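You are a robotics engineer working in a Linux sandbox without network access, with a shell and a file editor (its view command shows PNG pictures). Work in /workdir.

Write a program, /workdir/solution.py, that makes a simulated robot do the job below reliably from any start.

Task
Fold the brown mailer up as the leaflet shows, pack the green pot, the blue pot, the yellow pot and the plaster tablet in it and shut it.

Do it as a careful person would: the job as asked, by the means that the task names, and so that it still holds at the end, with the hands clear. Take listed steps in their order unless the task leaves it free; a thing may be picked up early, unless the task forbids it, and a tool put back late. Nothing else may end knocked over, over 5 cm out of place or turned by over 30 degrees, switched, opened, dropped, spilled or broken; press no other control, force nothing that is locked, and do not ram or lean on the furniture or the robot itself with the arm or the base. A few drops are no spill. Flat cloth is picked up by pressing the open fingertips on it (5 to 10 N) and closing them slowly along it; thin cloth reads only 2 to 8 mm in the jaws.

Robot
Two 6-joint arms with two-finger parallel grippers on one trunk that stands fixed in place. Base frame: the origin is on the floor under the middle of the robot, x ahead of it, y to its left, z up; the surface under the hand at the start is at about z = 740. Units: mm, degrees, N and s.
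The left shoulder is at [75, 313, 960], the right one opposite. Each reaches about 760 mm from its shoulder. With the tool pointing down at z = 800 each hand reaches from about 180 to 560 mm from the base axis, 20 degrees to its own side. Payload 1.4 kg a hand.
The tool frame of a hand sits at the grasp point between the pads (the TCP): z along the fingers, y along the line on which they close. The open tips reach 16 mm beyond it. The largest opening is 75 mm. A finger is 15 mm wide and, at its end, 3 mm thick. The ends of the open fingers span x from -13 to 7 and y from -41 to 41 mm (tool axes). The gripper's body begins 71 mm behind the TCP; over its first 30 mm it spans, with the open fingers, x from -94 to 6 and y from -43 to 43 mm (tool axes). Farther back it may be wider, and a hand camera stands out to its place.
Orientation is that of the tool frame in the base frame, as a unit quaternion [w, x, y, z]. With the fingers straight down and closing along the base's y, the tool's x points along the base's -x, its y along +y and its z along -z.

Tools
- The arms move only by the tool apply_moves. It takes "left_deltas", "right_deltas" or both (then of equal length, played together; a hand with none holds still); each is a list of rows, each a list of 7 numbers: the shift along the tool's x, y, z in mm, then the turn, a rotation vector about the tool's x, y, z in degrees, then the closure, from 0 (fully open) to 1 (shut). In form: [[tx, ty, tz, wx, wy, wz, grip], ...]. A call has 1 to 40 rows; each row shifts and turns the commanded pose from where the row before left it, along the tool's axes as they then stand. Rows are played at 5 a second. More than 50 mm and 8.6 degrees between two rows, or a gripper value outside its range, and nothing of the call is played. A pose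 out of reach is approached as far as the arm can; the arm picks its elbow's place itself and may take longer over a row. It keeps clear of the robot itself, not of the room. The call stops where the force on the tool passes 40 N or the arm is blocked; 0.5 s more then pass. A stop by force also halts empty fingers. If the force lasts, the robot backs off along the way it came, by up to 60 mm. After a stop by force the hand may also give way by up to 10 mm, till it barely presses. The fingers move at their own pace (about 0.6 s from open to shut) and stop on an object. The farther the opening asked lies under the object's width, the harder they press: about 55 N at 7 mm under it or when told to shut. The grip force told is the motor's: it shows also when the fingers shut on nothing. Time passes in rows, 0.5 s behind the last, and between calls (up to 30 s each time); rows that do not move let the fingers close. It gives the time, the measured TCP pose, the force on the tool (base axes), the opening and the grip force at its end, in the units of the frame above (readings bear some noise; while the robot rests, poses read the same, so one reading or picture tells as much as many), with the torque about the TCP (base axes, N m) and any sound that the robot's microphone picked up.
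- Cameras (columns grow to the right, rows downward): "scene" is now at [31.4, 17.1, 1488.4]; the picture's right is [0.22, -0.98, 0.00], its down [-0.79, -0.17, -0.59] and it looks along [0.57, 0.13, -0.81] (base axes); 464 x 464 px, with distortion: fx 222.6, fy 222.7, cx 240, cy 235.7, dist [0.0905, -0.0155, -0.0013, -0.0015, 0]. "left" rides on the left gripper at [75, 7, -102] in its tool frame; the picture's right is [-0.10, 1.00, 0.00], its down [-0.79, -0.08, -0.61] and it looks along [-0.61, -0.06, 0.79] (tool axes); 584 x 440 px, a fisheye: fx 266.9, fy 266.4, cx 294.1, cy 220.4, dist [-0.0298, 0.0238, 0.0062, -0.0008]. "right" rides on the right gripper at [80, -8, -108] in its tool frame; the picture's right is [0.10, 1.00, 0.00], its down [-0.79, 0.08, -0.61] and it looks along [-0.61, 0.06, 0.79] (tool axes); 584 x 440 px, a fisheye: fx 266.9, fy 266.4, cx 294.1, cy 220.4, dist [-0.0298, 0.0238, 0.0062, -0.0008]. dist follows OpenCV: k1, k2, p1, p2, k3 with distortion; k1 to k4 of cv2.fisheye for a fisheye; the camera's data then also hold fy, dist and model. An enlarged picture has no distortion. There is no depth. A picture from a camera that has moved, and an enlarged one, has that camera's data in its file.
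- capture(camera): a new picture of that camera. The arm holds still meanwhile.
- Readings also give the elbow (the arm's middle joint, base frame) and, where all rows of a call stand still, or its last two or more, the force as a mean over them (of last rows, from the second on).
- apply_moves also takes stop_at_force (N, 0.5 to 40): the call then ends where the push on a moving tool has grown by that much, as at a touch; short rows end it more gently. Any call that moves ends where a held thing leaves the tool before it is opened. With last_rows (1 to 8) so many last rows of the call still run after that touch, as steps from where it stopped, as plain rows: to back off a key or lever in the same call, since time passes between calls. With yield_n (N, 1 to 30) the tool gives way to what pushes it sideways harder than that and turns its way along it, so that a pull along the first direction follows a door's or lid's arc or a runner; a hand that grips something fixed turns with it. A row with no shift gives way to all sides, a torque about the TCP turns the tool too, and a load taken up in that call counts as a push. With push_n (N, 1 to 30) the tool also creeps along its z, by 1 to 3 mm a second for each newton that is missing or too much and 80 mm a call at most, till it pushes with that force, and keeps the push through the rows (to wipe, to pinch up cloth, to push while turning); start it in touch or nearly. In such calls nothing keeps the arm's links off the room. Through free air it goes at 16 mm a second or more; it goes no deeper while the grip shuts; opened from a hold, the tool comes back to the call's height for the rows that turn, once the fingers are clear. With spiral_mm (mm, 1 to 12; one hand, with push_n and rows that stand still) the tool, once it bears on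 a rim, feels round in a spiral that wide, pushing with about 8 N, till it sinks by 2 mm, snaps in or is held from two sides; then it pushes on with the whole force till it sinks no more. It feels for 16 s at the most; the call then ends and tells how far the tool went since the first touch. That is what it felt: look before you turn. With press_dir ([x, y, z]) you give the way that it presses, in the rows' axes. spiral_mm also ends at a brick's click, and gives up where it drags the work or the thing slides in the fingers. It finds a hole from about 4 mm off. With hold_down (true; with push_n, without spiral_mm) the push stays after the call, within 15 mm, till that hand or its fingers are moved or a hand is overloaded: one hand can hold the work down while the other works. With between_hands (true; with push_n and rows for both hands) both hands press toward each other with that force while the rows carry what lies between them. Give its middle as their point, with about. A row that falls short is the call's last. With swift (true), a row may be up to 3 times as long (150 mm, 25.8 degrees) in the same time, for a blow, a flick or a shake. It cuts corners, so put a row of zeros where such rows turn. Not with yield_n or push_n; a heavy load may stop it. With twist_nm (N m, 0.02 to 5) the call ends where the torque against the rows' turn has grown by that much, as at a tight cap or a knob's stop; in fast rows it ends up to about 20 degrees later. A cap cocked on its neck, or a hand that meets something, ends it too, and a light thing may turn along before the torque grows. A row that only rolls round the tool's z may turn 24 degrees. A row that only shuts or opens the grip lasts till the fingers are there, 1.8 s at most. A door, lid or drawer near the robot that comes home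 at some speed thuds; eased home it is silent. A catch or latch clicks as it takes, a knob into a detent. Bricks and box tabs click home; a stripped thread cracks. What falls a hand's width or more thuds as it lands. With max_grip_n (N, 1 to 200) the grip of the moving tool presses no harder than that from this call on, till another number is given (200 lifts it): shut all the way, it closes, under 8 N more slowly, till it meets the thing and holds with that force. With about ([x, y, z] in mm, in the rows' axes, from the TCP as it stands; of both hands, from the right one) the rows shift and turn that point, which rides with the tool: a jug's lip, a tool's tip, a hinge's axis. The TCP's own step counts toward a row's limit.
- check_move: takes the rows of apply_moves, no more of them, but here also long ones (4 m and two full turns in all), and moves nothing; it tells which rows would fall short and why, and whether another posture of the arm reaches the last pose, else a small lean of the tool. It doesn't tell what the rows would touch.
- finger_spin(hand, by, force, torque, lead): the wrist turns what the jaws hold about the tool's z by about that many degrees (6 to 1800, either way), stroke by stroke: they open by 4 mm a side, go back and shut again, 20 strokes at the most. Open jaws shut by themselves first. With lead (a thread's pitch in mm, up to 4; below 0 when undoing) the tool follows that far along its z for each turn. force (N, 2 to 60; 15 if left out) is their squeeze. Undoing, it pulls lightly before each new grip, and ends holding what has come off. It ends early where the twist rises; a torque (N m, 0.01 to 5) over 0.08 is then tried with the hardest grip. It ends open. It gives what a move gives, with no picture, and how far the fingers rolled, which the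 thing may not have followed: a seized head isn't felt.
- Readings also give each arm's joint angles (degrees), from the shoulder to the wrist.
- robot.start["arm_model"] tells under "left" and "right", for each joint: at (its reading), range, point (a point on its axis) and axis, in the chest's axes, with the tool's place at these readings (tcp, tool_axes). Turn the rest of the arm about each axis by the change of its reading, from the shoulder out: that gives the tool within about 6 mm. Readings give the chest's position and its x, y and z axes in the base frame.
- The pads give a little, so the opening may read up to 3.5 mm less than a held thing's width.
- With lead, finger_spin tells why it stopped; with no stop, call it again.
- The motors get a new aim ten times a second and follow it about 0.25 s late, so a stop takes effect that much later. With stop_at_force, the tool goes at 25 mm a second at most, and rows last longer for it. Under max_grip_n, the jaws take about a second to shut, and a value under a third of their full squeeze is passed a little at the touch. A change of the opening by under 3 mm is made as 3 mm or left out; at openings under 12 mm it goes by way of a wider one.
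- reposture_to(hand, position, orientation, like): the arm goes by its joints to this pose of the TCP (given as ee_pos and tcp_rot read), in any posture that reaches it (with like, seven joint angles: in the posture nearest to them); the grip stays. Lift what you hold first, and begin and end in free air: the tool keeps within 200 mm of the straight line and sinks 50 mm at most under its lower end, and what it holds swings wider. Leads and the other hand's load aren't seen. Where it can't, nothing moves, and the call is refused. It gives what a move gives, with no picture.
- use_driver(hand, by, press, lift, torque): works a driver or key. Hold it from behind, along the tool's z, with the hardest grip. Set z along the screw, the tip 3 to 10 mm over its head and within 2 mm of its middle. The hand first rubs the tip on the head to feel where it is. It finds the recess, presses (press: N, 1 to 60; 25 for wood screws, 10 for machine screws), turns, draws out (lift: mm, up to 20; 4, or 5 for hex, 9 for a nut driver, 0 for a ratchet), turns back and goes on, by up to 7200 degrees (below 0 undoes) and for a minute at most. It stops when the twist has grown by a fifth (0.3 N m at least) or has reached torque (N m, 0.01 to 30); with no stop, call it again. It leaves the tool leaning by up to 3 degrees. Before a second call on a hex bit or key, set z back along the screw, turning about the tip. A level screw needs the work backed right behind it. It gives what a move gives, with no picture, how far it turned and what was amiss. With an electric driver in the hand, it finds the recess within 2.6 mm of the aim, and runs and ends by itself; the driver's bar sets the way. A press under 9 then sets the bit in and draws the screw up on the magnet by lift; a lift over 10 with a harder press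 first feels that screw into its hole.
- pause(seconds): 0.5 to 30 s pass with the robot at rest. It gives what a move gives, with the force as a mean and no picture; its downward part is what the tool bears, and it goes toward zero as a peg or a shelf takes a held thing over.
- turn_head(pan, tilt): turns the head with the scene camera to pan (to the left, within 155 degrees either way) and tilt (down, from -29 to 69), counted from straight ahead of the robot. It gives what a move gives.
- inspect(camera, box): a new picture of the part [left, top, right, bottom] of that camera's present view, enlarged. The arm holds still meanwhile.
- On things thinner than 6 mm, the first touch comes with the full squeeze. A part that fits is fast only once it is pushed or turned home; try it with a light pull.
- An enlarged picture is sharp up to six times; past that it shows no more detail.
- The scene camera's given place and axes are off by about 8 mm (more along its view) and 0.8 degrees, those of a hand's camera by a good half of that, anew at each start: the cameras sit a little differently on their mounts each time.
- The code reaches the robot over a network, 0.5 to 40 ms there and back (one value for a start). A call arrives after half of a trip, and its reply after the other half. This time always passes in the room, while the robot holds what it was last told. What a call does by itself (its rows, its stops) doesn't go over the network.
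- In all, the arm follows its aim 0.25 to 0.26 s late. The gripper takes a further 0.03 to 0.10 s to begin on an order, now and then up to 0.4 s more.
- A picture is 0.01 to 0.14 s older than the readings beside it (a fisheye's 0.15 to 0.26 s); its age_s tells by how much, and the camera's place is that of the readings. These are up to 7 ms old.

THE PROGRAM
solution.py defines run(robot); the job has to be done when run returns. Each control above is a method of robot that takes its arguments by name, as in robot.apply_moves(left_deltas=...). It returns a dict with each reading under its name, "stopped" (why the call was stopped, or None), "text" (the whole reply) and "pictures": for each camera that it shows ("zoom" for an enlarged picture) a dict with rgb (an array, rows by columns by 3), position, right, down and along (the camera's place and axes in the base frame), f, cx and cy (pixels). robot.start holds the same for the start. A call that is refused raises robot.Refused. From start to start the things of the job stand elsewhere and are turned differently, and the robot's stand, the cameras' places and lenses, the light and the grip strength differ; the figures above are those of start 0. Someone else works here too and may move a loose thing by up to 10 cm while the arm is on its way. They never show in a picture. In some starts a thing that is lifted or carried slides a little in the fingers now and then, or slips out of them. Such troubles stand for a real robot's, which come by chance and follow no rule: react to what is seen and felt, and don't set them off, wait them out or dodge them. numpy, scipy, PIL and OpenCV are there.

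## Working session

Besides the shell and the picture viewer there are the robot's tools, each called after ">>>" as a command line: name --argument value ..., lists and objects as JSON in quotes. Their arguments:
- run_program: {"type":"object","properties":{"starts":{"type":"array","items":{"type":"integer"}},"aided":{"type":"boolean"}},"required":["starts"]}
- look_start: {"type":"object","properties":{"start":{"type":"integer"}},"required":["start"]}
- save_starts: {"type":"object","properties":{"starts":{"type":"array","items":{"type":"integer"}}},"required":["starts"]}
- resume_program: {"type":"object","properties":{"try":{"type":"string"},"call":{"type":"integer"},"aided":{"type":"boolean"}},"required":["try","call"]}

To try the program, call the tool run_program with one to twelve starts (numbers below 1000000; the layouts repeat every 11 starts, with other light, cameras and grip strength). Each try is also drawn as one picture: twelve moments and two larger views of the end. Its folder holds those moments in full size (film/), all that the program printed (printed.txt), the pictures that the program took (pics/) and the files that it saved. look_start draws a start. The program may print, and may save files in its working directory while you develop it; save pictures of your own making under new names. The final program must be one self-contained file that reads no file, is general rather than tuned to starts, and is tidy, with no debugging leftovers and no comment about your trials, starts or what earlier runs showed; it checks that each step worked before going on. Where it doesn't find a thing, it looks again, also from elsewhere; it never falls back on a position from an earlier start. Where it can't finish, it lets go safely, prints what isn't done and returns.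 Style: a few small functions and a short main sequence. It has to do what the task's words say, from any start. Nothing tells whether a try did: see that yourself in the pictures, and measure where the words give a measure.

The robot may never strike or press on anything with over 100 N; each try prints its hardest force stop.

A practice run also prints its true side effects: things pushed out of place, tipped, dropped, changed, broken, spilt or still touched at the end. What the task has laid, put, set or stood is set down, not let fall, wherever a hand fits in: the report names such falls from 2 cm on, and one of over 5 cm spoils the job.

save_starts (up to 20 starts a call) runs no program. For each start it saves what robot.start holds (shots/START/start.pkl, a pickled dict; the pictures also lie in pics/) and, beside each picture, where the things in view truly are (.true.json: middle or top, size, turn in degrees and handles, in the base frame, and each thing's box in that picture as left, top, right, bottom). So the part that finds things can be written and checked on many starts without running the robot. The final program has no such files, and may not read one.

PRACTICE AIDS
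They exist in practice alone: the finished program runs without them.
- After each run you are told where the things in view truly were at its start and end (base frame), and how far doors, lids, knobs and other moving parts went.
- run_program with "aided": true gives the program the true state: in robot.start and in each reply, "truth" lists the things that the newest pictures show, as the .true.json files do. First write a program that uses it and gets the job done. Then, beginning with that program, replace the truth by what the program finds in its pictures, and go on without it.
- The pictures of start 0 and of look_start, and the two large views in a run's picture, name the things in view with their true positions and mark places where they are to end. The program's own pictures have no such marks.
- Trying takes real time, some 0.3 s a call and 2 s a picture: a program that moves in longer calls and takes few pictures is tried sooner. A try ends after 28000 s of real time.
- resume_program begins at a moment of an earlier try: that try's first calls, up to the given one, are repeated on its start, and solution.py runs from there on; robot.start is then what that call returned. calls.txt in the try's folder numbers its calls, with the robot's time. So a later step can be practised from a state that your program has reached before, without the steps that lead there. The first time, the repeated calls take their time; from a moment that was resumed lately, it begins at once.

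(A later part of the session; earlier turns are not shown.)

```bash
cd /workdir; ls; wc -l src/*; cat src/h_fold.py
```

```text
__pycache__
all_scene.png
b29.pkl
b29.txt
build.py
cal3.pkl
calib.pkl
camfit.pkl
camfit2.pkl
clear.py
d1.txt
d2.txt
dev.py
dry.py
dry2.py
dryall.sh
exp_front.py
final.py
guard.pkl
hook.py
kin.py
last_backup.pkl
last_caught.pkl
last_clickL.pkl
last_clickR.pkl
last_earsL.pkl
last_earsR.pkl
last_earsR2.pkl
last_flap.pkl
last_half.pkl
last_leftup.pkl
last_over.pkl
last_packed.pkl
last_pinchB.pkl
last_pinched.pkl
last_preR.pkl
last_rails.pkl
last_rightup.pkl
last_rollL.pkl
last_rollR.pkl
last_rolled.pkl
last_rolled2.pkl
last_rolledL.pkl
last_seatedR.pkl
last_shut.pkl
last_straight.pkl
last_top.pkl
last_touch.pkl
last_up.pkl
last_vgrip.pkl
last_walls.pkl
last_wingR.pkl
last_wings.pkl
lg.py
lib.py
log.pkl
m.png
m2.png
main_dev.py
main_reopen.py
model.py
mont.py
old_state_walls.pkl
pics
rect.py
runs
s2.py
shots
showlog.py
slg.sh
solution.py
src
src_072
src_075
src_076
src_078
src_079
src_082
src_083
src_090
src_093
start0
state_backup.pkl
state_caught.pkl
state_clickL.pkl
state_clickR.pkl
state_earsL.pkl
state_earsR.pkl
state_earsR2.pkl
state_flap.pkl
state_flat.pkl
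state_half.pkl
state_leftup.pkl
state_over.pkl
state_packed.pkl
state_pinchB.pkl
state_pinched.pkl
state_preR.pkl
state_rails.pkl
state_rightup.pkl
state_rollL.pkl
state_rollR.pkl
state_rolled.pkl
state_rolled2.pkl
state_rolledL.pkl
state_seatedR.pkl
state_shut.pkl
state_straight.pkl
state_top.pkl
state_touch.pkl
state_up.pkl
state_vgrip.pkl
state_walls.pkl
state_wingR.pkl
state_wings.pkl
steps.py
stiff.pkl
t1.py
t10.py
t11.py
t12.py
t13.py
t14.py
t15.py
t16.py
t17.py
t18.py
t19.py
t2.py
t20.py
t21.py
t22.py
t23.py
t24.py
t25.py
t26.py
t27.py
t28.py
t29.py
t3.py
t30.py
t31.py
t32.py
t33.py
t34.py
t35.py
t36.py
t37.py
t4.py
t5.py
t6.py
t7.py
t8.py
t9.py
x29.py
x30.py
x_lift.py
      0 src/__pycache__
     85 src/a_geom.py
    162 src/b_card.py
    159 src/c_see.py
     99 src/d_arm.py
     92 src/e_find.py
    261 src/f_move.py
    291 src/g_lay.py
    322 src/h_fold.py
    253 src/i_shut.py
     88 src/j_main.py
   1812 total
from g_lay import *

# ---------------------------------------------------------------- folding the tray

def slope(angle):
    """The way along a panel that rises towards the front at an angle."""
    return turn(-angle, 0, 0) @ -Y


def wall_point(u, pitch, angle, r):
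    """A place r up the front wall, which stands at an angle to the table while the base is pitched up about its back edge."""
    return vec(u, 49, 1.5) + 98.2 * slope(pitch) + r * slope(angle)


def wall_tool(angle, lean):
    return turn(90 - angle, 0, 0) @ turn(0, lean, 0) @ tool(-Z, X)


def side_tool(lean, aside):
    return turn(0, lean, 0) @ turn(aside, 0, 0) @ tool(-Z, -Y)


def end_tool(lean, spin):
    return turn(0, 0, spin) @ turn(0, lean, 0) @ tool(-Z, -X)


class Holder:
    """A hand that pinches the front wall."""

    def __init__(self, hand, lean, angle=85):
        self.hand, self.lean, self.frame = hand, lean, hand.rig.mailer.pose
        self.u, v, z = hand.tip()
        self.r = z - 1.5
        self.shift = (v - wall_point(0, 0, angle, self.r)[1]) * Y

    def at(self, pitch, angle, press=10, frame=None):
        p = wall_point(self.u, pitch, angle, self.r) + self.shift
        return self.hand.at(p, wall_tool(angle, self.lean), 0, -press * Z, frame=frame or self.frame)

    def go(self, *stops, step=15):
        self.hand.go(*(self.at(*stop) for stop in stops), step=step)
        require(self.hand.width() > 1, 'the front wall slipped out')


def release(rig, angle=65):
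    """The holder lets the front wall down to an angle and leaves it."""
    holder, rig.holder = rig.holder, None
    if holder:
        holder.hand.go(holder.at(0, angle, 0))
        holder.hand.let_go(30, 75, vec(90, 0, 40))
        rig.mailer.angles['front'] = min(rig.mailer.angles['front'], angle)
        holder.hand.home()


def hold_front(rig, hand, lean, u=55):
    """Has the hand hold the creased front wall upright."""
    def at(angle, r, width, press=0, shift=NONE):
        return hand.at(wall_point(u, 0, angle, r) + shift, wall_tool(max(angle, 62), lean), width, -press * Z)

    if rig.holder and rig.holder.hand is hand:
        return
    release(rig)
    angle = np.clip(rig.look(doubt={'front': (10, 90)})['front'], 30, 88)
    hand.travel(at(angle, 70, 36, shift=vec(20, 0, 55)))
    angle = np.clip(rig.look(hand)['front'], 30, 88)
    steep = max(angle, 68)
    hand.go(at(angle, 62, 36, shift=vec(8, 0, 25)), at(angle, 52, 36, shift=8 * Z), at(angle, 36, 36), *(at(steep, 22, w) for w in (26, 15, 7, 0, 0)), step=13)
    require(1 < hand.width() < 5, 'the front wall is not in the hand')
    hand.go(*(at(a, 22, 0, 8) for a in np.linspace(steep, 85, 4)), step=10)
    rig.look(expect={'front': 85})
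    rig.holder = Holder(hand, lean)


def get_under(rig, u, push):
    """A fingertip of the left hand pushes on the front edge, lifts it by friction and rolls under it. Tells whether it did."""
    hand = rig.hands[L]

    def finger(p, angle=76, lean=-8, spin=15, force=NONE):
        return hand.at(p, turn(0, 0, -spin) @ wall_tool(angle, lean), 64, force, finger=-Y - Z)

    hand.travel(finger((u, -116, 45)))
    rig.look(hand)
    hand.go(*(finger((u, -111, z), force=f * -Z) for z, f in ((10, 0), (6, 0), (2, 0), (-1, 3))))
    z = hand.tip()[2]
    hand.go(finger((u, -100, z), force=(0, 0, -3)), finger((u, -100, z), force=(0, push, -3)), step=8)
    touch = vec(0, hand.tip()[1] + 100, z)
    stops = (0,), (1,), (2,), (3,), (4, 76, 0), (5, 76, 15), (5, 76, 30), (6, 66, 30, 5), (8, 56, 30, 0), (11, 52, 30, 0)
    if touch[1] < 14:
        hand.go(*(finger(wall_point(u, a, a, 51) - 1.5 * slope(a + 90) + touch, *how, force=(.5 + a / 60) * slope(a + 90) - push * slope(a))
                  for a, *how in stops), step=4, slow=2)
    if hand.tip()[1] < -78:
        return True
    hand.go(shifted(hand.aim, 25 * Z)._replace(force=NONE))
    return False


def lift_front(rig):
    """The right hand holds the back wall down while the left one gets under the front edge and pinches it."""
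    left, right, u = rig.hands[L], rig.hands[R], 42

    def press(z, force=0, spin=-55, u=42):
        return right.at((u, 88, z), turn(tilt, 0, 0) @ turn(0, 0, 10) @ turn(0, 25 + tilt * .7, 0) @ tool(-Z, heading(spin)), 0, (0, 0, -force))

    for tilt in range(0, 41, 4):
        if right.reaches(press(3), 50):
            break
    right.travel(press(70))
    right.go(press(12), press(7), press(3), press(3, 22), step=25)
    pinched = any(get_under(rig, u, push) for push in vec(7, 7, 6.3, 6.6) - rig.tries * .5)
    if pinched:
        right.go(press(3, 16, -25), step=25)
        left.go(*(left.at(wall_point(u, a, a, r) - 1.5 * slope(a + 90), wall_tool(50, 30), w, (.5 + a / 60) * slope(a + 90) - push * slope(a), -Y - Z)
                  for a, r, w, push in ((15, 51, 64, 6), (20, 50, 58, 6), (28, 46, 50, 5), (36, 36, 42, 3), (44, 26, 34, 1), (50, 20, 30, 0))), step=8)
        left.go(*(left.at(wall_point(u, 50, 50, 20), wall_tool(50, 30), w, 1.5 * slope(140)) for w in (19, 7, 0, 0)))
        pinched = 1 < left.width() < 5
    right.go(press(5, 0, -25), press(60, 0, -25, 60), press(120, 0, -25, 220), step=30)
    right.home()
    require(pinched, 'the front edge did not come up')
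    rig.holder = Holder(left, 30)
    rig.holder.u, rig.holder.r, rig.holder.shift = u, 20, NONE


def crease_back(rig, pitch):
    """The holder lifts the blank, lowers it on to its far end and turns the base over on to the back wall; then sets it down."""
    holder, work = rig.holder, work_places(rig)[1]
    start, bent = holder.frame, rig.mailer.angles['front'] * .5

    def at(frame, pitch, angle, rise=0, press=0, back=0):
        return holder.at(pitch, angle, press, frame @ Pose((0, -back, rise)))

    def turned(t):
        return on_table(*work.p[:2], SQUARE + (ASKEW - SQUARE) * t)

    askew = turned(1)
    way = [at(between(start, askew @ Pose((0, -25, 0)), t), pitch + (85 - pitch) * t, 55 + (30 + bent) * t, 8 + 120 * t) for t in np.linspace(0, 1, 8)]
    way += [at(askew, 85 + 15 * t, 85 + 15 * t + bent, 128 * (1 - t), 0, 25 * (1 - t)) for t in np.linspace(.2, 1, 5)]
    holder.hand.go(*way, step=20)
    holder.hand.go(*(at(askew, a, min(a + bent, 156), 0, 6) for a in range(100, 141, 10)), at(askew, 147, 156, press=7))
    rig.wait(5)
    way = [at(askew, a, a, rise) for a, rise in ((135, 5), (120, 15), (105, 20), (90, 20), (75, 20))]
    way += [at(turned(1 - t), 70 - 50 * t, 75 + 15 * t, 12) for t in np.linspace(0, 1, 8)]
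    holder.hand.go(*way, at(work, 8, 90, 5), step=20)
    holder.frame = work
    holder.go((0, 85, 8), step=8)
    rig.mailer = Mailer(work, rig.mailer.angles)
    rig.look(expect={'front': 85, 'back': 75}, doubt={'back': (0, 100)})
    rig.holder = Holder(holder.hand, holder.lean)


def raise_walls(rig):
    """Leaflet 2: the front and back walls."""
    angles = rig.look()
    if angles['front'] < 20:
        rig.holder = None
        lay_square(rig)
        lift_front(rig)
        crease_back(rig, 50)
    if rig.mailer.angles['back'] < 66:
        hold_front(rig, rig.hands[L], 30, 40)
        crease_back(rig, 0)
    require(rig.mailer.angles['back'] > 62, 'the back wall does not stay up')


def fold_ear(rig, hand, wall):
    name, side = f'{hand.h} {wall} ear', -1 if wall == 'front' else 1
    flip, Q = vec(1, -side, 1), end_tool(33, 10 * (side < 0))

    def at(angle, r=32, gap=3, push=0, shift=NONE):
        hinge = vec(99.7, side * (49 + 18.5 / np.tan(np.radians(rig.mailer.angles[wall]))), 20)
        return hand.at(hinge + flip * (r * heading(angle) - gap * heading(angle + 90)) + shift, Q, 0, flip * push * heading(angle + 90))

    hand.travel(at(-45, 40, shift=vec(45, 0, 60)))
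    rig.look(hand)
    hand.go(at(-45, 40, shift=vec(45, 0, 35)), at(-45, 40, shift=vec(45, 0, 10)), at(-45, 40), step=20)
    hand.go(at(-20, 36), *(at(a, min(32, 38 - a / 14), push=1.5) for a in (0, 15, 30, 45, 60, 75, 90, 110, 130, 150)), at(165, 26, 0, 2), step=10)
    rig.wait(3)
    hand.go(*(at(a, 30, 8) for a in (115, 90, 60)), at(50, 30, 10, shift=vec(35, 0, 25)), at(50, 30, 10, shift=vec(70, 0, 50)), step=20)
    require(rig.look(hand, {name: 95}, {name: (0, 130)})[name] > 75, f'the {name} does not stay in')


def fold_ears(rig, h):
    """Leaflet 3, on one side."""
    for wall in ('front', 'back'):
        if rig.mailer.angles[f'{h} {wall} ear'] < 75:
            hold_front(rig, rig.hands[OTHER[h]], 30 if h == R else 15, 40 if h == R else 55)
            fold_ear(rig, rig.hands[h], wall)


def side_aim(hand, u, z, lean, width, press=0, v=-12, aside=25):
    """Jaws across the side wall; the place is that of the upper, inner finger."""
    return hand.at((u, v, z), side_tool(lean, aside), width, -press * Z, finger=Z - X)


def crease_side(rig):
    """The holder pitches the base so that the right hand gets under the side flap and can crease it."""
    hand, name = rig.hands[R], 'right outer'
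    if rig.mailer.angles[name] > 25:
        return

    def way(*stops):
        return [side_aim(hand, u, z, 45, 0, v=-20, aside=15) for u, z in stops]

    hold_front(rig, rig.hands[L], 30, 40)
    hand.travel(*way((265, 60)))
    rig.look(hand)
    rig.holder.go((10, 88, 0), (20, 88, 0), (30, 88, 0))
    hand.go(*way((228, 12), (196, 10), (190, 28)), step=10)
    rig.holder.go((15, 82, 0), (5, 75, 0), (0, 75, 10))
    hand.go(*way((178, 48), (160, 68), (135, 82), (110, 86), (95, 84)), step=10)
    rig.wait(2)
    hand.go(*way((125, 82), (160, 66), (195, 45), (245, 55)))
    require(rig.look(hand, {name: 42, 'front': 75}, {name: (0, 70)})[name] > 25, 'the right side wall does not stay up')


def ears_aim(hand, z, width, press=0, aside=.3):
    return hand.at((76, 2, z), end_tool(40, 4), width, (0, aside * press, -press))


def bear_on_ears(rig):
    """The left hand's fingers press on the left ears, which stands the front and back walls up; the holder leaves."""
    hand = rig.hands[L]
    at = partial(ears_aim, hand)
    hold_front(rig, rig.hands[R], 15)
    rig.holder.go((0, 80))
    hand.travel(at(100, 44))
    rig.look(hand, {'front': 80})
    hand.go(at(85, 44), at(70, 44), at(58, 44), at(54, 44), at(50, 44), at(46, 44, 4))
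    rig.move({hand: [at(43, 36, 6), at(40, 28, 8), at(37, 20, 12), at(36, 14, 12)],
              rig.holder.hand: [rig.holder.at(0, a, 5) for a in (85, 89, 91, 91)]}, 6)
    hand.go(at(36, 14, 12, 0))
    release(rig, 90)
    hand.go(at(36, 14, 6, 0), at(36, 19, 6, 0), at(36, 19, 6, 0))


def roll_side(rig, hand, bear=lambda press: None):
    """Leaflet 4 and 5 on one side: up with the wall, over the ears and down. A wall that is curled already is stood up from outside.

    bear sets the other hand's press: a hard one keeps the tray from sliding, but leans the lid into the wall's way."""
    holder = rig.hands[OTHER[hand.h]]
    held = holder.pose().p
    if rig.mailer.angles[hand.h + ' top'] < 30:
        up = (185, 42, 45, 0), (172, 57, 45, 15), (163, 66, 45, 35), (154, 72, 45, 58), (134, 80, 45, 58), (114, 82, 45, 58)
        over = (96, 78, 45, 62), (82, 73, 45, 66), (70, 66, 45, 66)
        down = (66, 50, 32, 62), (69, 36, 20, 54), (75, 23, 10, 44), (81, 14, 5, 34, 2), (86, 13, 5, 24, 2)
    else:
        up = (160, 75, 45, 62), (105, 78, 45, 62)
        over = (56, 76, 45, 62), (58, 58, 38, 55)
        down = (69, 40, 28, 38), (78, 24, 14, 27), (85, 14, 5, 21, 2)
    for stops, press in ((up, 6), (over, 11), (down, 6)):
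        bear(press)
        hand.go(*(side_aim(hand, *stop) for stop in stops), step=9)
        require(np.linalg.norm(hand.lag()) < 22 and np.linalg.norm(holder.pose().p - held) < 25, f'the {hand.h} wall does not roll')
    hand.go(*[side_aim(hand, 98, 13, 3, 0)] * 8, step=8, max_grip_n=25)


def pinch_wall(rig, hand):
    """Takes a rolled side wall from above."""
    hand.travel(side_aim(hand, 81, 100, 5, 36))
    rig.look(hand)
    hand.go(*(side_aim(hand, u, z, 5, w) for u, z, w in ((81, 70, 36), (81, 16, 36), (86, 14, 24), (93, 13, 12), *[(99, 13, 0)] * 4)), step=10, max_grip_n=25)
    require(5 < hand.width() < 12, f'the {hand.h} wall is not in the hand')


def seat_tab(rig, hand, clicks):
    """Rocks the pinched wall, which draws the inner wall down till its tab clicks. The hand keeps its pinch."""
    h = hand.h
    for lean, press in ((-6, 10), (-15, 10), (3, 0), (-6, 10), (-15, 10), (-20, 10), (3, 0), (-10, 14), (-20, 14)):
        if rig.clicks == clicks:
            hand.go(*[side_aim(hand, 99, 13, lean, 0, press)] * 2, step=8)
    hand.go(*[side_aim(hand, 99, 13, 0, 0)] * 2)
    require(rig.clicks > clicks or stands(rig, h), f'the {h} tab did not click')
    rig.mailer.angles.update({f'{h} outer': 90, f'{h} top': 82, f'{h} inner': 98, f'{h} front ear': 90, f'{h} back ear': 90, 'front': 88, 'back': 87})


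def stands(rig, h):
    """Whether the side wall was seen to stay upright by itself, which it does only with its tab in the slot."""
    return rig.mailer.angles[h + ' outer'] > 82


def roll_right(rig):
    left, right, clicks = rig.hands[L], rig.hands[R], rig.clicks
    if stands(rig, R):
        pinch_wall(rig, right)
        return seat_tab(rig, right, clicks)
    crease_side(rig)
    bear_on_ears(rig)
    right.travel(side_aim(right, 235, 55, 45, 0))
    rig.look(right, {'front': 88, 'back': 87})
    roll_side(rig, right, lambda press: left.go(ears_aim(left, 36, 19, press, 0)))
    seat_tab(rig, right, clicks)
    left.let_go(35, 0, 80 * Z)


def get_under_left(rig):
    """The right hand tips the tray by its finished wall so that the left one gets under the other flap."""
    left, right = rig.hands[L], rig.hands[R]
    if right.width() > 15:
        pinch_wall(rig, right)
    left.travel(side_aim(left, 260, 60, 45, 0))
    rig.look(left)
    grip, foot = shifted(right.aim, -right.lag() * (1, 1, 0)), rig.mailer.pose((104, 0, 0))

    def tipped(angle, press=0):
        return grip._replace(pose=grip.pose.moved(np.r_[NONE, angle * rig.mailer.pose.Q[:, 1]], foot), force=-press * Z)

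    right.go(tipped(5), tipped(11))
    left.go(*(side_aim(left, u, z, 45, 0) for u, z in ((228, 14), (194, 12), (190, 30))), step=10)
    right.go(tipped(4), tipped(0, 10))
    rig.look()


def roll_left(rig):
    left, right, clicks = rig.hands[L], rig.hands[R], rig.clicks
    if stands(rig, L):
        pinch_wall(rig, left)
    else:
        get_under_left(rig)
        roll_side(rig, left)
        right.let_go(26, 0, 85 * Z)
        right.home()
    seat_tab(rig, left, clicks)
    left.let_go(26, 0, 85 * Z)wc: src/__pycache__: Is a directory
```

```bash
cd /workdir; cat src/g_lay.py; cat src/j_main.py
```

```text
from f_move import *

# ---------------------------------------------------------------- getting ready

SURVEY = [(19, 11, 113, 31, 83, -107), (62, 32, 97, 37, 130, -74), (12, 40, 83, 66, 47, 12), (6, 24, 107, 36, 43, 76), (39, 54, 48, 78, 88, 105)]
SQUARE = -90                      # the mailer's turn when its front faces the robot
FLAT = SQUARE - 15                # while its front edge is lifted
ASKEW = SQUARE + 58               # and while its back wall is creased
NOOKS = np.array([[(-150, -54, 0), (-.7, -.7, 0)], [(150, 54, 0), (.7, .7, 0)],      # in the blank's outline: place, way out
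                  [(93, 194, 0), (.8, .6, 0)], [(1, -92, 0), (0, -1.3, 0)]])
NOOK_PAIRS = [NOOKS[[*pair]] * (s, 1, 1) for pair in ((0, 1), (0, 2), (3, 2)) for s in (1, -1)]


def sight_blank(rig, camera, view, blank):
    """A sighting of the flat blank by a camera whose errors are not yet known, if it is a good one."""
    best = []
    for start in (blank, find_mailer(view, blank, blank.pose.p, 120, yaw_of(blank.pose) + np.arange(-30, 31, 5))):
        model, info = fit([view], start, np.r_[20, 20, 20, 4, 4, 4, [.01] * len(HINGES)], (32, 26, 20, 14, 9, 6, 4, 3, 3))
        best.append((*support([view], model), model, info))
    found, due, model, info = max(best, key=lambda b: b[0])
    at = view.pose if camera == 'scene' else rig.hands[camera].seen_from
    return [sighting(camera, at, view, model, info)] if found > max(60, .7 * due) else []


def find_blank(rig):
    view = rig.from_head()
    rig.mailer = find_mailer(view, Mailer(Pose()), vec(470, 30, 0), 260, range(0, 360, 5))
    return sight_blank(rig, 'scene', rig.from_head(grid(rig.mailer.pose(MIDDLE), 260, 260).reshape(-1, 3)), rig.mailer)


def survey(rig):
    """Looks at the flat blank from many sides, to learn where cameras and fingers truly are."""
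    rig.note(rig.robot.turn_head(pan=0, tilt=60))
    for hand in rig.hands.values():
        hand.home()
    sightings = find_blank(rig)
    require(sightings, 'the flat mailer is not to be seen')
    for h, hand in rig.hands.items():
        seen = []
        for q in SURVEY:
            hand.go(*hand.swing(vec(q), OPEN), step=48)
            view = rig.from_hand(hand)
            seen += sight_blank(rig, h, view, rig.mailer)
            fingers, info = fit([view], Fingers(view.pose @ hand.mount.inv(), OPEN), vec(15, 15, 15, 1.5, 1.5, 1.5), (12, 9, 6, 4, 3, 2, 1.5, 1.5))
            if support([view], fingers, 1)[0] > 42:
                sightings.append(sighting(h, hand.seen_from, view, fingers, info))
        hand.home()
        require(len(seen) > 2, 'the hand\'s camera does not show the mailer')
        sightings += seen
    before = rig.mailer.pose
    sightings += find_blank(rig)
    require(np.linalg.norm(rig.mailer.pose.p - before.p) < 12, 'the mailer was moved')
    place, rig.head, _ = calibrate(rig.hands, before, sightings)
    rig.mailer = Mailer(place)
    for hand in rig.hands.values():
        hand.goal = hand.joints()
    rig.table = find_table(rig.from_head(), rig.mailer)


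def search(rig, names):
    """Where things are: as the head sees them, with the hands out of the way, or else as a hand sees them from above."""
    found = {}

    def scan(view, middle):
        for name in names:
            seen = find_thing(view, name, middle, 250)
            found[name] = max(found.get(name, seen), seen, key=lambda s: s[0])
        return min(score for score, _ in found.values()) > .56

    for hand in rig.hands.values():
        if not (rig.holder and rig.holder.hand is hand):
            hand.home()
    middles = [vec(rig.table.front + 190, y, TABLE) for y in (rig.table.left - 210, rig.table.left - 580)]
    good = [scan(rig.from_head(grid(middle, 230, 230).reshape(-1, 3)), middle) for middle in middles][-1]
    for hand in rig.hands.values():
        for y in (-330, -120):
            if not good and not rig.holder:
                hand.travel(hand.upright(vec(400, y * SIGN[hand.h], TABLE + 260), 10, OPEN))
                good = scan(rig.from_hand(hand), vec(480, y * SIGN[hand.h], 0))
                hand.home()
    for name, (score, _) in found.items():
        require(score > .45, f'the {name} is not to be seen')
    return {name: pose for name, (_, pose) in found.items()}


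Grasp = namedtuple('Grasp', 'hand lean twist')
Load = namedtuple('Load', 'hand held way')      # a thing in a hand, and the (place, bearing of the jaws) it has come by


def grasp_aim(grasp, name, thing, height):
    """The aim that has the pads at the middle of a thing; without a twist, the tablet is taken by its ends."""
    aim = grasp.hand.upright(thing.p, grasp.lean, OPEN)
    Q = turn(0, 0, wrap(grasp.twist + (name == TABLET) * (yaw_of(thing) - bearing(aim.pose.Q[:, 1])), 180)) @ aim.pose.Q
    return aim._replace(pose=Pose(thing.p + (height + THINGS[name].grip) * Z - Q @ (-3, 0, 4), Q))


def choose_grasp(rig, name, thing):
    hand = min(rig.hands.values(), key=lambda hand: np.linalg.norm(thing.p - hand.points[0]))
    for lean, twist in product((19, 25, 12, 31, 37, 43, 49, 55), (0, 90) if name == TABLET else (0, 45, -45, 80, -80)):
        if all(hand.reaches(grasp_aim(Grasp(hand, lean, twist), name, thing, z)) for z in (0, 60, 120)):
            return Grasp(hand, lean, twist)
    raise Trouble(f'the {name} is out of reach')


def easy(grasp):
    return grasp.lean < 28


def pick(rig, name, thing):
    """Takes a thing up; gives the hand and the thing's pose in it."""
    grasp, height = choose_grasp(rig, name, thing), 120
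    hand = grasp.hand
    hand.travel(grasp_aim(grasp, name, thing, height))
    for _ in range(6):
        before, (score, thing) = thing, find_thing(rig.from_hand(hand), name, thing.p, 130)
        require(score > .45, f'the {name} is not where it was')
        stayed = np.linalg.norm(thing.p - before.p) < (9 if height < 120 else 25)
        if stayed and height < 120:
            break
        height, grasp = 45 if stayed else 120, grasp if stayed else choose_grasp(rig, name, thing)
        require(grasp.hand is hand, f'the {name} was moved')
        hand.go(grasp_aim(grasp, name, thing, height), step=35)
    hand.go(*(grasp_aim(grasp, name, thing, z) for z in (40, 18, 0)), step=12)
    hand.go(hand.aim._replace(width=0), max_grip_n=30)
    if abs(hand.width() - (32 if grasp.twist == 90 else THINGS[name].width)) > 10:
        hand.let_go(OPEN, 0, 110 * Z)
        raise Trouble(f'the {name} is not in the hand')
    held = hand.pose().inv() @ thing
    held.p[1] -= (held.p + held.Q[:, 2] * 18)[1]
    rig.load = Load(hand, held, [(thing.p, bearing(hand.aim.pose.Q[:, 1]))])
    return hand, held


def carrying(hand, held, p, yaw):
    """The aim that has a held thing upright with its foot at p and the jaws' line at a bearing."""
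    Q = turn(0, 0, yaw - bearing(held.Q[1])) @ held.Q.T
    return Aim(Pose(p - Q @ held.p, Q), 0, vec(1, 0, 16), NONE)


def carry(hand, held, place, yaw, height=40):
    """Lifts a held thing and brings it over a place, turning the jaws' line to a bearing."""
    foot, start = (hand.aim.pose @ held).p * (1, 1, 0) + place * Z, bearing(hand.aim.pose.Q[:, 1])
    hand.go(*(carrying(hand, held, foot + (place - foot) * t + height * Z, start + wrap(yaw - start) * t) for t in np.linspace(0, 1, 5)), step=30)
    require(hand.width() > 20, 'a thing slipped out')


def set_down(rig, hand, held, place, yaw):
    hand.go(*(carrying(hand, held, place + z * Z, yaw) for z in (40, 12, 5, -1)), step=7)
    rig.load = None
    hand.let_go(hand.width() + 22, 0, 90 * Z)


def park(rig, name, thing, place):
    hand, held = pick(rig, name, thing)
    yaw = bearing(hand.upright(place, 0, 0).pose.Q[:, 1])
    carry(hand, held, place, yaw)
    set_down(rig, hand, held, place, yaw)


def work_places(rig):
    """Where the flat blank is to lie, where the tray is folded, and where it is packed and shut."""
    front, y = rig.table.front, np.clip(rig.table.left - 370, -45, 25)
    far = max(0, front - 282)
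    return [on_table(400 + far, max(y, 0) + 15 + far / 5, FLAT), *(on_table(max(x, front + gap), y, SQUARE) for x, gap in ((400, 52), (408, 55)))]


def between(a, b, t):
    """The blank part of the way from one place to another, turning about its middle."""
    yaw = yaw_of(a) + wrap(yaw_of(b) - yaw_of(a)) * t
    return on_table(*(a(MIDDLE) * (1 - t) + b(MIDDLE) * t - turn(0, 0, yaw) @ MIDDLE)[:2], yaw)


def through(*stops):
    return [stops[0]] + [between(a, b, t) for a, b in zip(stops, stops[1:]) for t in np.linspace(0, 1, 7)[1:]]


def route(rig):
    """The places that the flat blank is slid through. A big turn is made near the table's front, with no panel quite over its edge."""
    here, goal = rig.mailer.pose, work_places(rig)[0]
    spin, stops = wrap(FLAT - yaw_of(here)), [here]
    for yaw in np.linspace(FLAT - spin, FLAT, int(abs(spin) / 30) + 1)[:-1] if abs(spin) > 45 else ():
        near = min(max(P @ turn(0, 0, yaw + d)[0] for P in outline - MIDDLE) for outline in OUTLINES for d in (-15, 0, 15))
        stops.append(on_table(*((max(395, rig.table.front + 15 - near), goal.p[1], 0) - turn(0, 0, yaw) @ MIDDLE)[:2], yaw))
    return through(*stops, goal)


def room_needed(rig):
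    """For the points of the table: how far each is from where the mailer and the hands will sweep."""
    flat, work, _ = work_places(rig)
    shapes = [place(s) for place in route(rig) + through(flat, on_table(*work.p[:2], ASKEW), work) for s in OUTLINES]
    shapes += [work([(-u, -70, 0), (u, -70, 0), (u, v, 0), (-u, v, 0)]) for u, v in ((255, 45), (170, 260))]
    clear = np.ones(rig.table.room.shape, np.uint8)
    for shape in shapes:
        cv2.fillPoly(clear, [np.int32((shape - rig.table.points[0, 0])[:, :2] / 2.5)], 0)
    return cv2.distanceTransform(clear, cv2.DIST_L2, 5) * 2.5


def set_aside(rig, name, things, apart):
    """Moves a thing to the nearest place that is free, in easy reach and apart from the work."""
    points, table = rig.table.points, rig.table
    reach = np.min([np.linalg.norm((points - hand.points[0])[..., :2], axis=2) for hand in rig.hands.values()], 0)
    gaps = {n: np.linalg.norm(points - thing.p, axis=2) for n, thing in things.items()}
    others = np.min([gaps[n] for n in things if n != name] + [0 * reach + 99], 0)
    room = np.where(gaps[name] < 60, np.minimum(table.left - points[..., 1], points[..., 0] - table.front), table.room)
    lack = sum(np.maximum(0, a) for a in (48 - apart, 35 - room, 78 - others, reach - 470, 335 - points[..., 0]))
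    cost = 30 * lack + .3 * gaps[name] - np.minimum(apart, 75) - np.minimum(room, 70) + 9e3 * (points[..., 1] * things[name].p[1] < 0)
    park(rig, name, things[name], points.reshape(-1, 3)[cost.argmin()])


def clear_table(rig):
    """Sets the things that are in the way, or hard to take, to the side."""
    for _ in range(9):
        things = search(rig, THINGS)
        rig.table = find_table(rig.from_head(), rig.mailer)
        apart = room_needed(rig)
        awkward = [name for name, thing in things.items() if not easy(choose_grasp(rig, name, thing))
                   or apart.flat[np.linalg.norm(rig.table.points - thing.p, axis=2).argmin()] < 32]
        if not awkward:
            return
        set_aside(rig, min(awkward, key=lambda name: things[name].p[0]), things, apart)
    raise Trouble('there is no room on the table')


def slide(rig, way):
    """Slides the flat blank along a way, as far as the arms can, between two fingertips set into opposite nooks of its outline."""
    def over(hand, p):
        return hand.upright(p, hand.lean_to_reach(p) + 4, 0)

    def followed(pair):
        """How far a pair of nooks can be followed, and whether the front one's push turns the blank the right way."""
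        helps = np.clip(round(wrap(yaw_of(way[-1]) - yaw_of(way[0])) / 6), -1, 1) * np.sign(min(pair, key=lambda nook: nook[0, 1])[0, 0])
        for i, place in enumerate(way):
            P = place(pair[:, 0])
            skew = abs(wrap(bearing(P[0] - P[1]) - 90))
            if (skew > 60 + 5 * rig.tries or P[:, 0].min() < rig.table.front + 25 - 5 * rig.tries
                    or P[:, 1].max() > rig.table.left - 25 or not all(hand.reaches(over(hand, p)) for hand, p in zip(hands, P))):
                return i, helps
        return len(way), helps, -skew

    def aims(*stops):
        return {hand: [over(hand, place(nook + gap * out + z * Z)) for place, gap, z in stops] for hand, (nook, out) in zip(hands, pair)}

    def lag(hand):
        return np.linalg.norm(hand.lag()[:2])

    def skimming(hand, aim):
        """Just in touch with the table. A tip tends to rise as it nears its shoulder; one that lags has dug in and is eased up."""
        inward = np.subtract(*(np.linalg.norm(pose.p - hand.points[0]) for pose in (hand.pose(), aim.pose)))
        return [shifted(aim, (hand.tip()[2] - 3 - np.clip(inward / 4, 0, 6) + np.clip(.5 * lag(hand) - 7, 0, 12)) * Z)]

    def follows(place):
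        rig.mailer = Mailer(place, rig.mailer.angles)
        rig.look()
        return max(map(lag, hands)) < 45 and (np.abs(rig.mailer.pose.minus(place)) < (40, 40, 9, 9, 9, 16)).all()

    def drag():
        """How far the two tips are behind, apart from what they squeeze the blank by."""
        lags = np.array([hand.lag() * (1, 1, 0) for hand in hands])
        line = unit(hands[0].pose().p - hands[1].pose().p)
        return np.clip(lags - np.outer((1, -1), line) * ((lags[0] - lags[1]) @ line) / 2, -18, 18)

    hands = list(rig.hands.values())
    pair = max((pair[::k] for pair in NOOK_PAIRS for k in (1, -1)), key=followed)
    first, *way = way[:max(1, followed(pair)[0])]
    require(way, 'the mailer lies out of reach')
    starts = aims((first, 16, 55))
    if any(np.linalg.norm(hand.pose().p - aim.pose.p) > 80 for hand, (aim,) in starts.items()):
        for hand in hands:
            hand.home()
    for hand, (aim,) in starts.items():
        hand.travel(aim)
    rig.move(aims(*[(first, 16, z) for z in (35, 22, 14, 9, 5, 1, -3)]), 25)
    for place in [first, *way[(len(way) - 1) % 2::2]]:
        rig.move({hand: skimming(hand, aim) for hand, (aim,) in aims((place, -5, 0)).items()}, 12)
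        if not follows(place):
            break
    else:
        rig.move({hand: skimming(hand, shifted(aim, behind)) for (hand, (aim,)), behind in zip(aims((place, -5, 0)).items(), drag())}, 12)
    rig.move({hand: [shifted(hand.aim, z * Z - hand.lag()) for z in (5, 14, 55)] for hand in hands}, 25)


def lay_square(rig):
    """Brings the flat blank in front of the robot, with its lid at the far side."""
    for play in range(14, 26):
        rig.look()
        way = route(rig)
        off = way[0].minus(way[-1])
        if max(-play, rig.table.front + 122 - play - way[-1].p[0]) < off[0] < play and -play < off[1] < play + 16 and abs(off[5]) < .43 * play:
            return
        slide(rig, way)
    raise Trouble('the mailer does not slide')
from i_shut import *

# ---------------------------------------------------------------- the job

def put_back(rig):
    """Returns a thing that is still in a hand to where it came from."""
    load, rig.load = rig.load, None
    if load and load.hand.width() > 20:
        hand, held, way = load
        hand.go(carrying(hand, held, (hand.pose() @ held).p * (1, 1, 0) + (TABLE + 70) * Z, bearing(hand.aim.pose.Q[:, 1])))
        for stop in way[::-1]:
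            carry(hand, held, *stop, 70)
        set_down(rig, hand, held, *way[0])


def lower_mailer(rig):
    """Sets the mailer down if the holder has it lifted."""
    holder, rig.holder = rig.holder, None
    if holder and holder.hand.width() > 1 and holder.hand.pose().p[2] > TABLE + 60:
        holder.go((45, 75, 0), (20, 85, 0), (0, 85, 5))


def succeeds(rig, what, action):
    try:
        action()
        return True
    except (Trouble, rig.robot.Refused) as trouble:
        print(f'{what}: {trouble}')
        return False


def make_safe(rig):
    """Sets down what the hands hold and takes them clear; if that fails, by a steeper way."""
    first, second = sorted(rig.hands.values(), key=lambda hand: any(user and user.hand is hand for user in (rig.holder, rig.load)))
    for hand in first, second:
        hand.slacken()
    for back in (80, 0, 40):
        actions = partial(first.withdraw, back), partial(put_back, rig), partial(lower_mailer, rig), partial(second.withdraw, back)
        if all([succeeds(rig, 'letting go', action) for action in actions]):
            return


def measure_anew(rig, hinges):
    """Measures hinges that a failed step may have moved: with the head, and with the hand on their side."""
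    doubt = dict.fromkeys(hinges, (0, 125))
    rig.look(expect={name: min(rig.mailer.angles[name], rest) for name, rest in WALLS.items() if name in hinges}, doubt=doubt)
    for h, hand in rig.hands.items():
        if any(name.startswith(h) for name in hinges):
            hand.travel(hand.at((265, -5, 85), side_tool(45, 25), 0, frame=work_places(rig)[1]))
            rig.look(hand, doubt=doubt)
            hand.home()


def attempt(rig, what, step, hinges):
    """Tries a step a few times."""
    def once():
        if rig.tries and hinges:
            measure_anew(rig, hinges)
        step(rig)

    for rig.tries in range(4):
        if succeeds(rig, what, once):
            return True
        make_safe(rig)
    return False


WALLS = {'back': 68, 'front': 46}     # as they spring back
STEPS = [('finding the mailer', survey, []),
         ('making room', clear_table, []),
         ('raising the front and back walls', raise_walls, [*WALLS]),
         ('folding the right ears in', partial(fold_ears, h=R), [*WALLS, 'right front ear', 'right back ear']),
         ('creasing the right wall', crease_side, [*WALLS, 'right outer']),
         ('folding the left ears in', partial(fold_ears, h=L), [*WALLS, 'left front ear', 'left back ear']),
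         ('rolling the right wall over', roll_right, [*WALLS, 'right outer', 'right top', 'right inner']),
         ('rolling the left wall over', roll_left, ['left outer', 'left top', 'left inner']),
         *[(f'packing the {name}', partial(pack, name=name), ['lid']) for name in THINGS],
         ('folding the right wing', partial(fold_wing, h=R), ['lid', 'flap', 'right wing']),
         ('shutting the lid', shut, ['lid', 'flap', 'right wing', 'left wing'])]


def run(robot):
    rig = Rig(robot)
    for i, step in enumerate(STEPS):
        if not attempt(rig, *step):
            print('Not done:', '; '.join(what for what, _, _ in STEPS[i:]))
            return
    print('The mailer is folded, packed and shut.')
```

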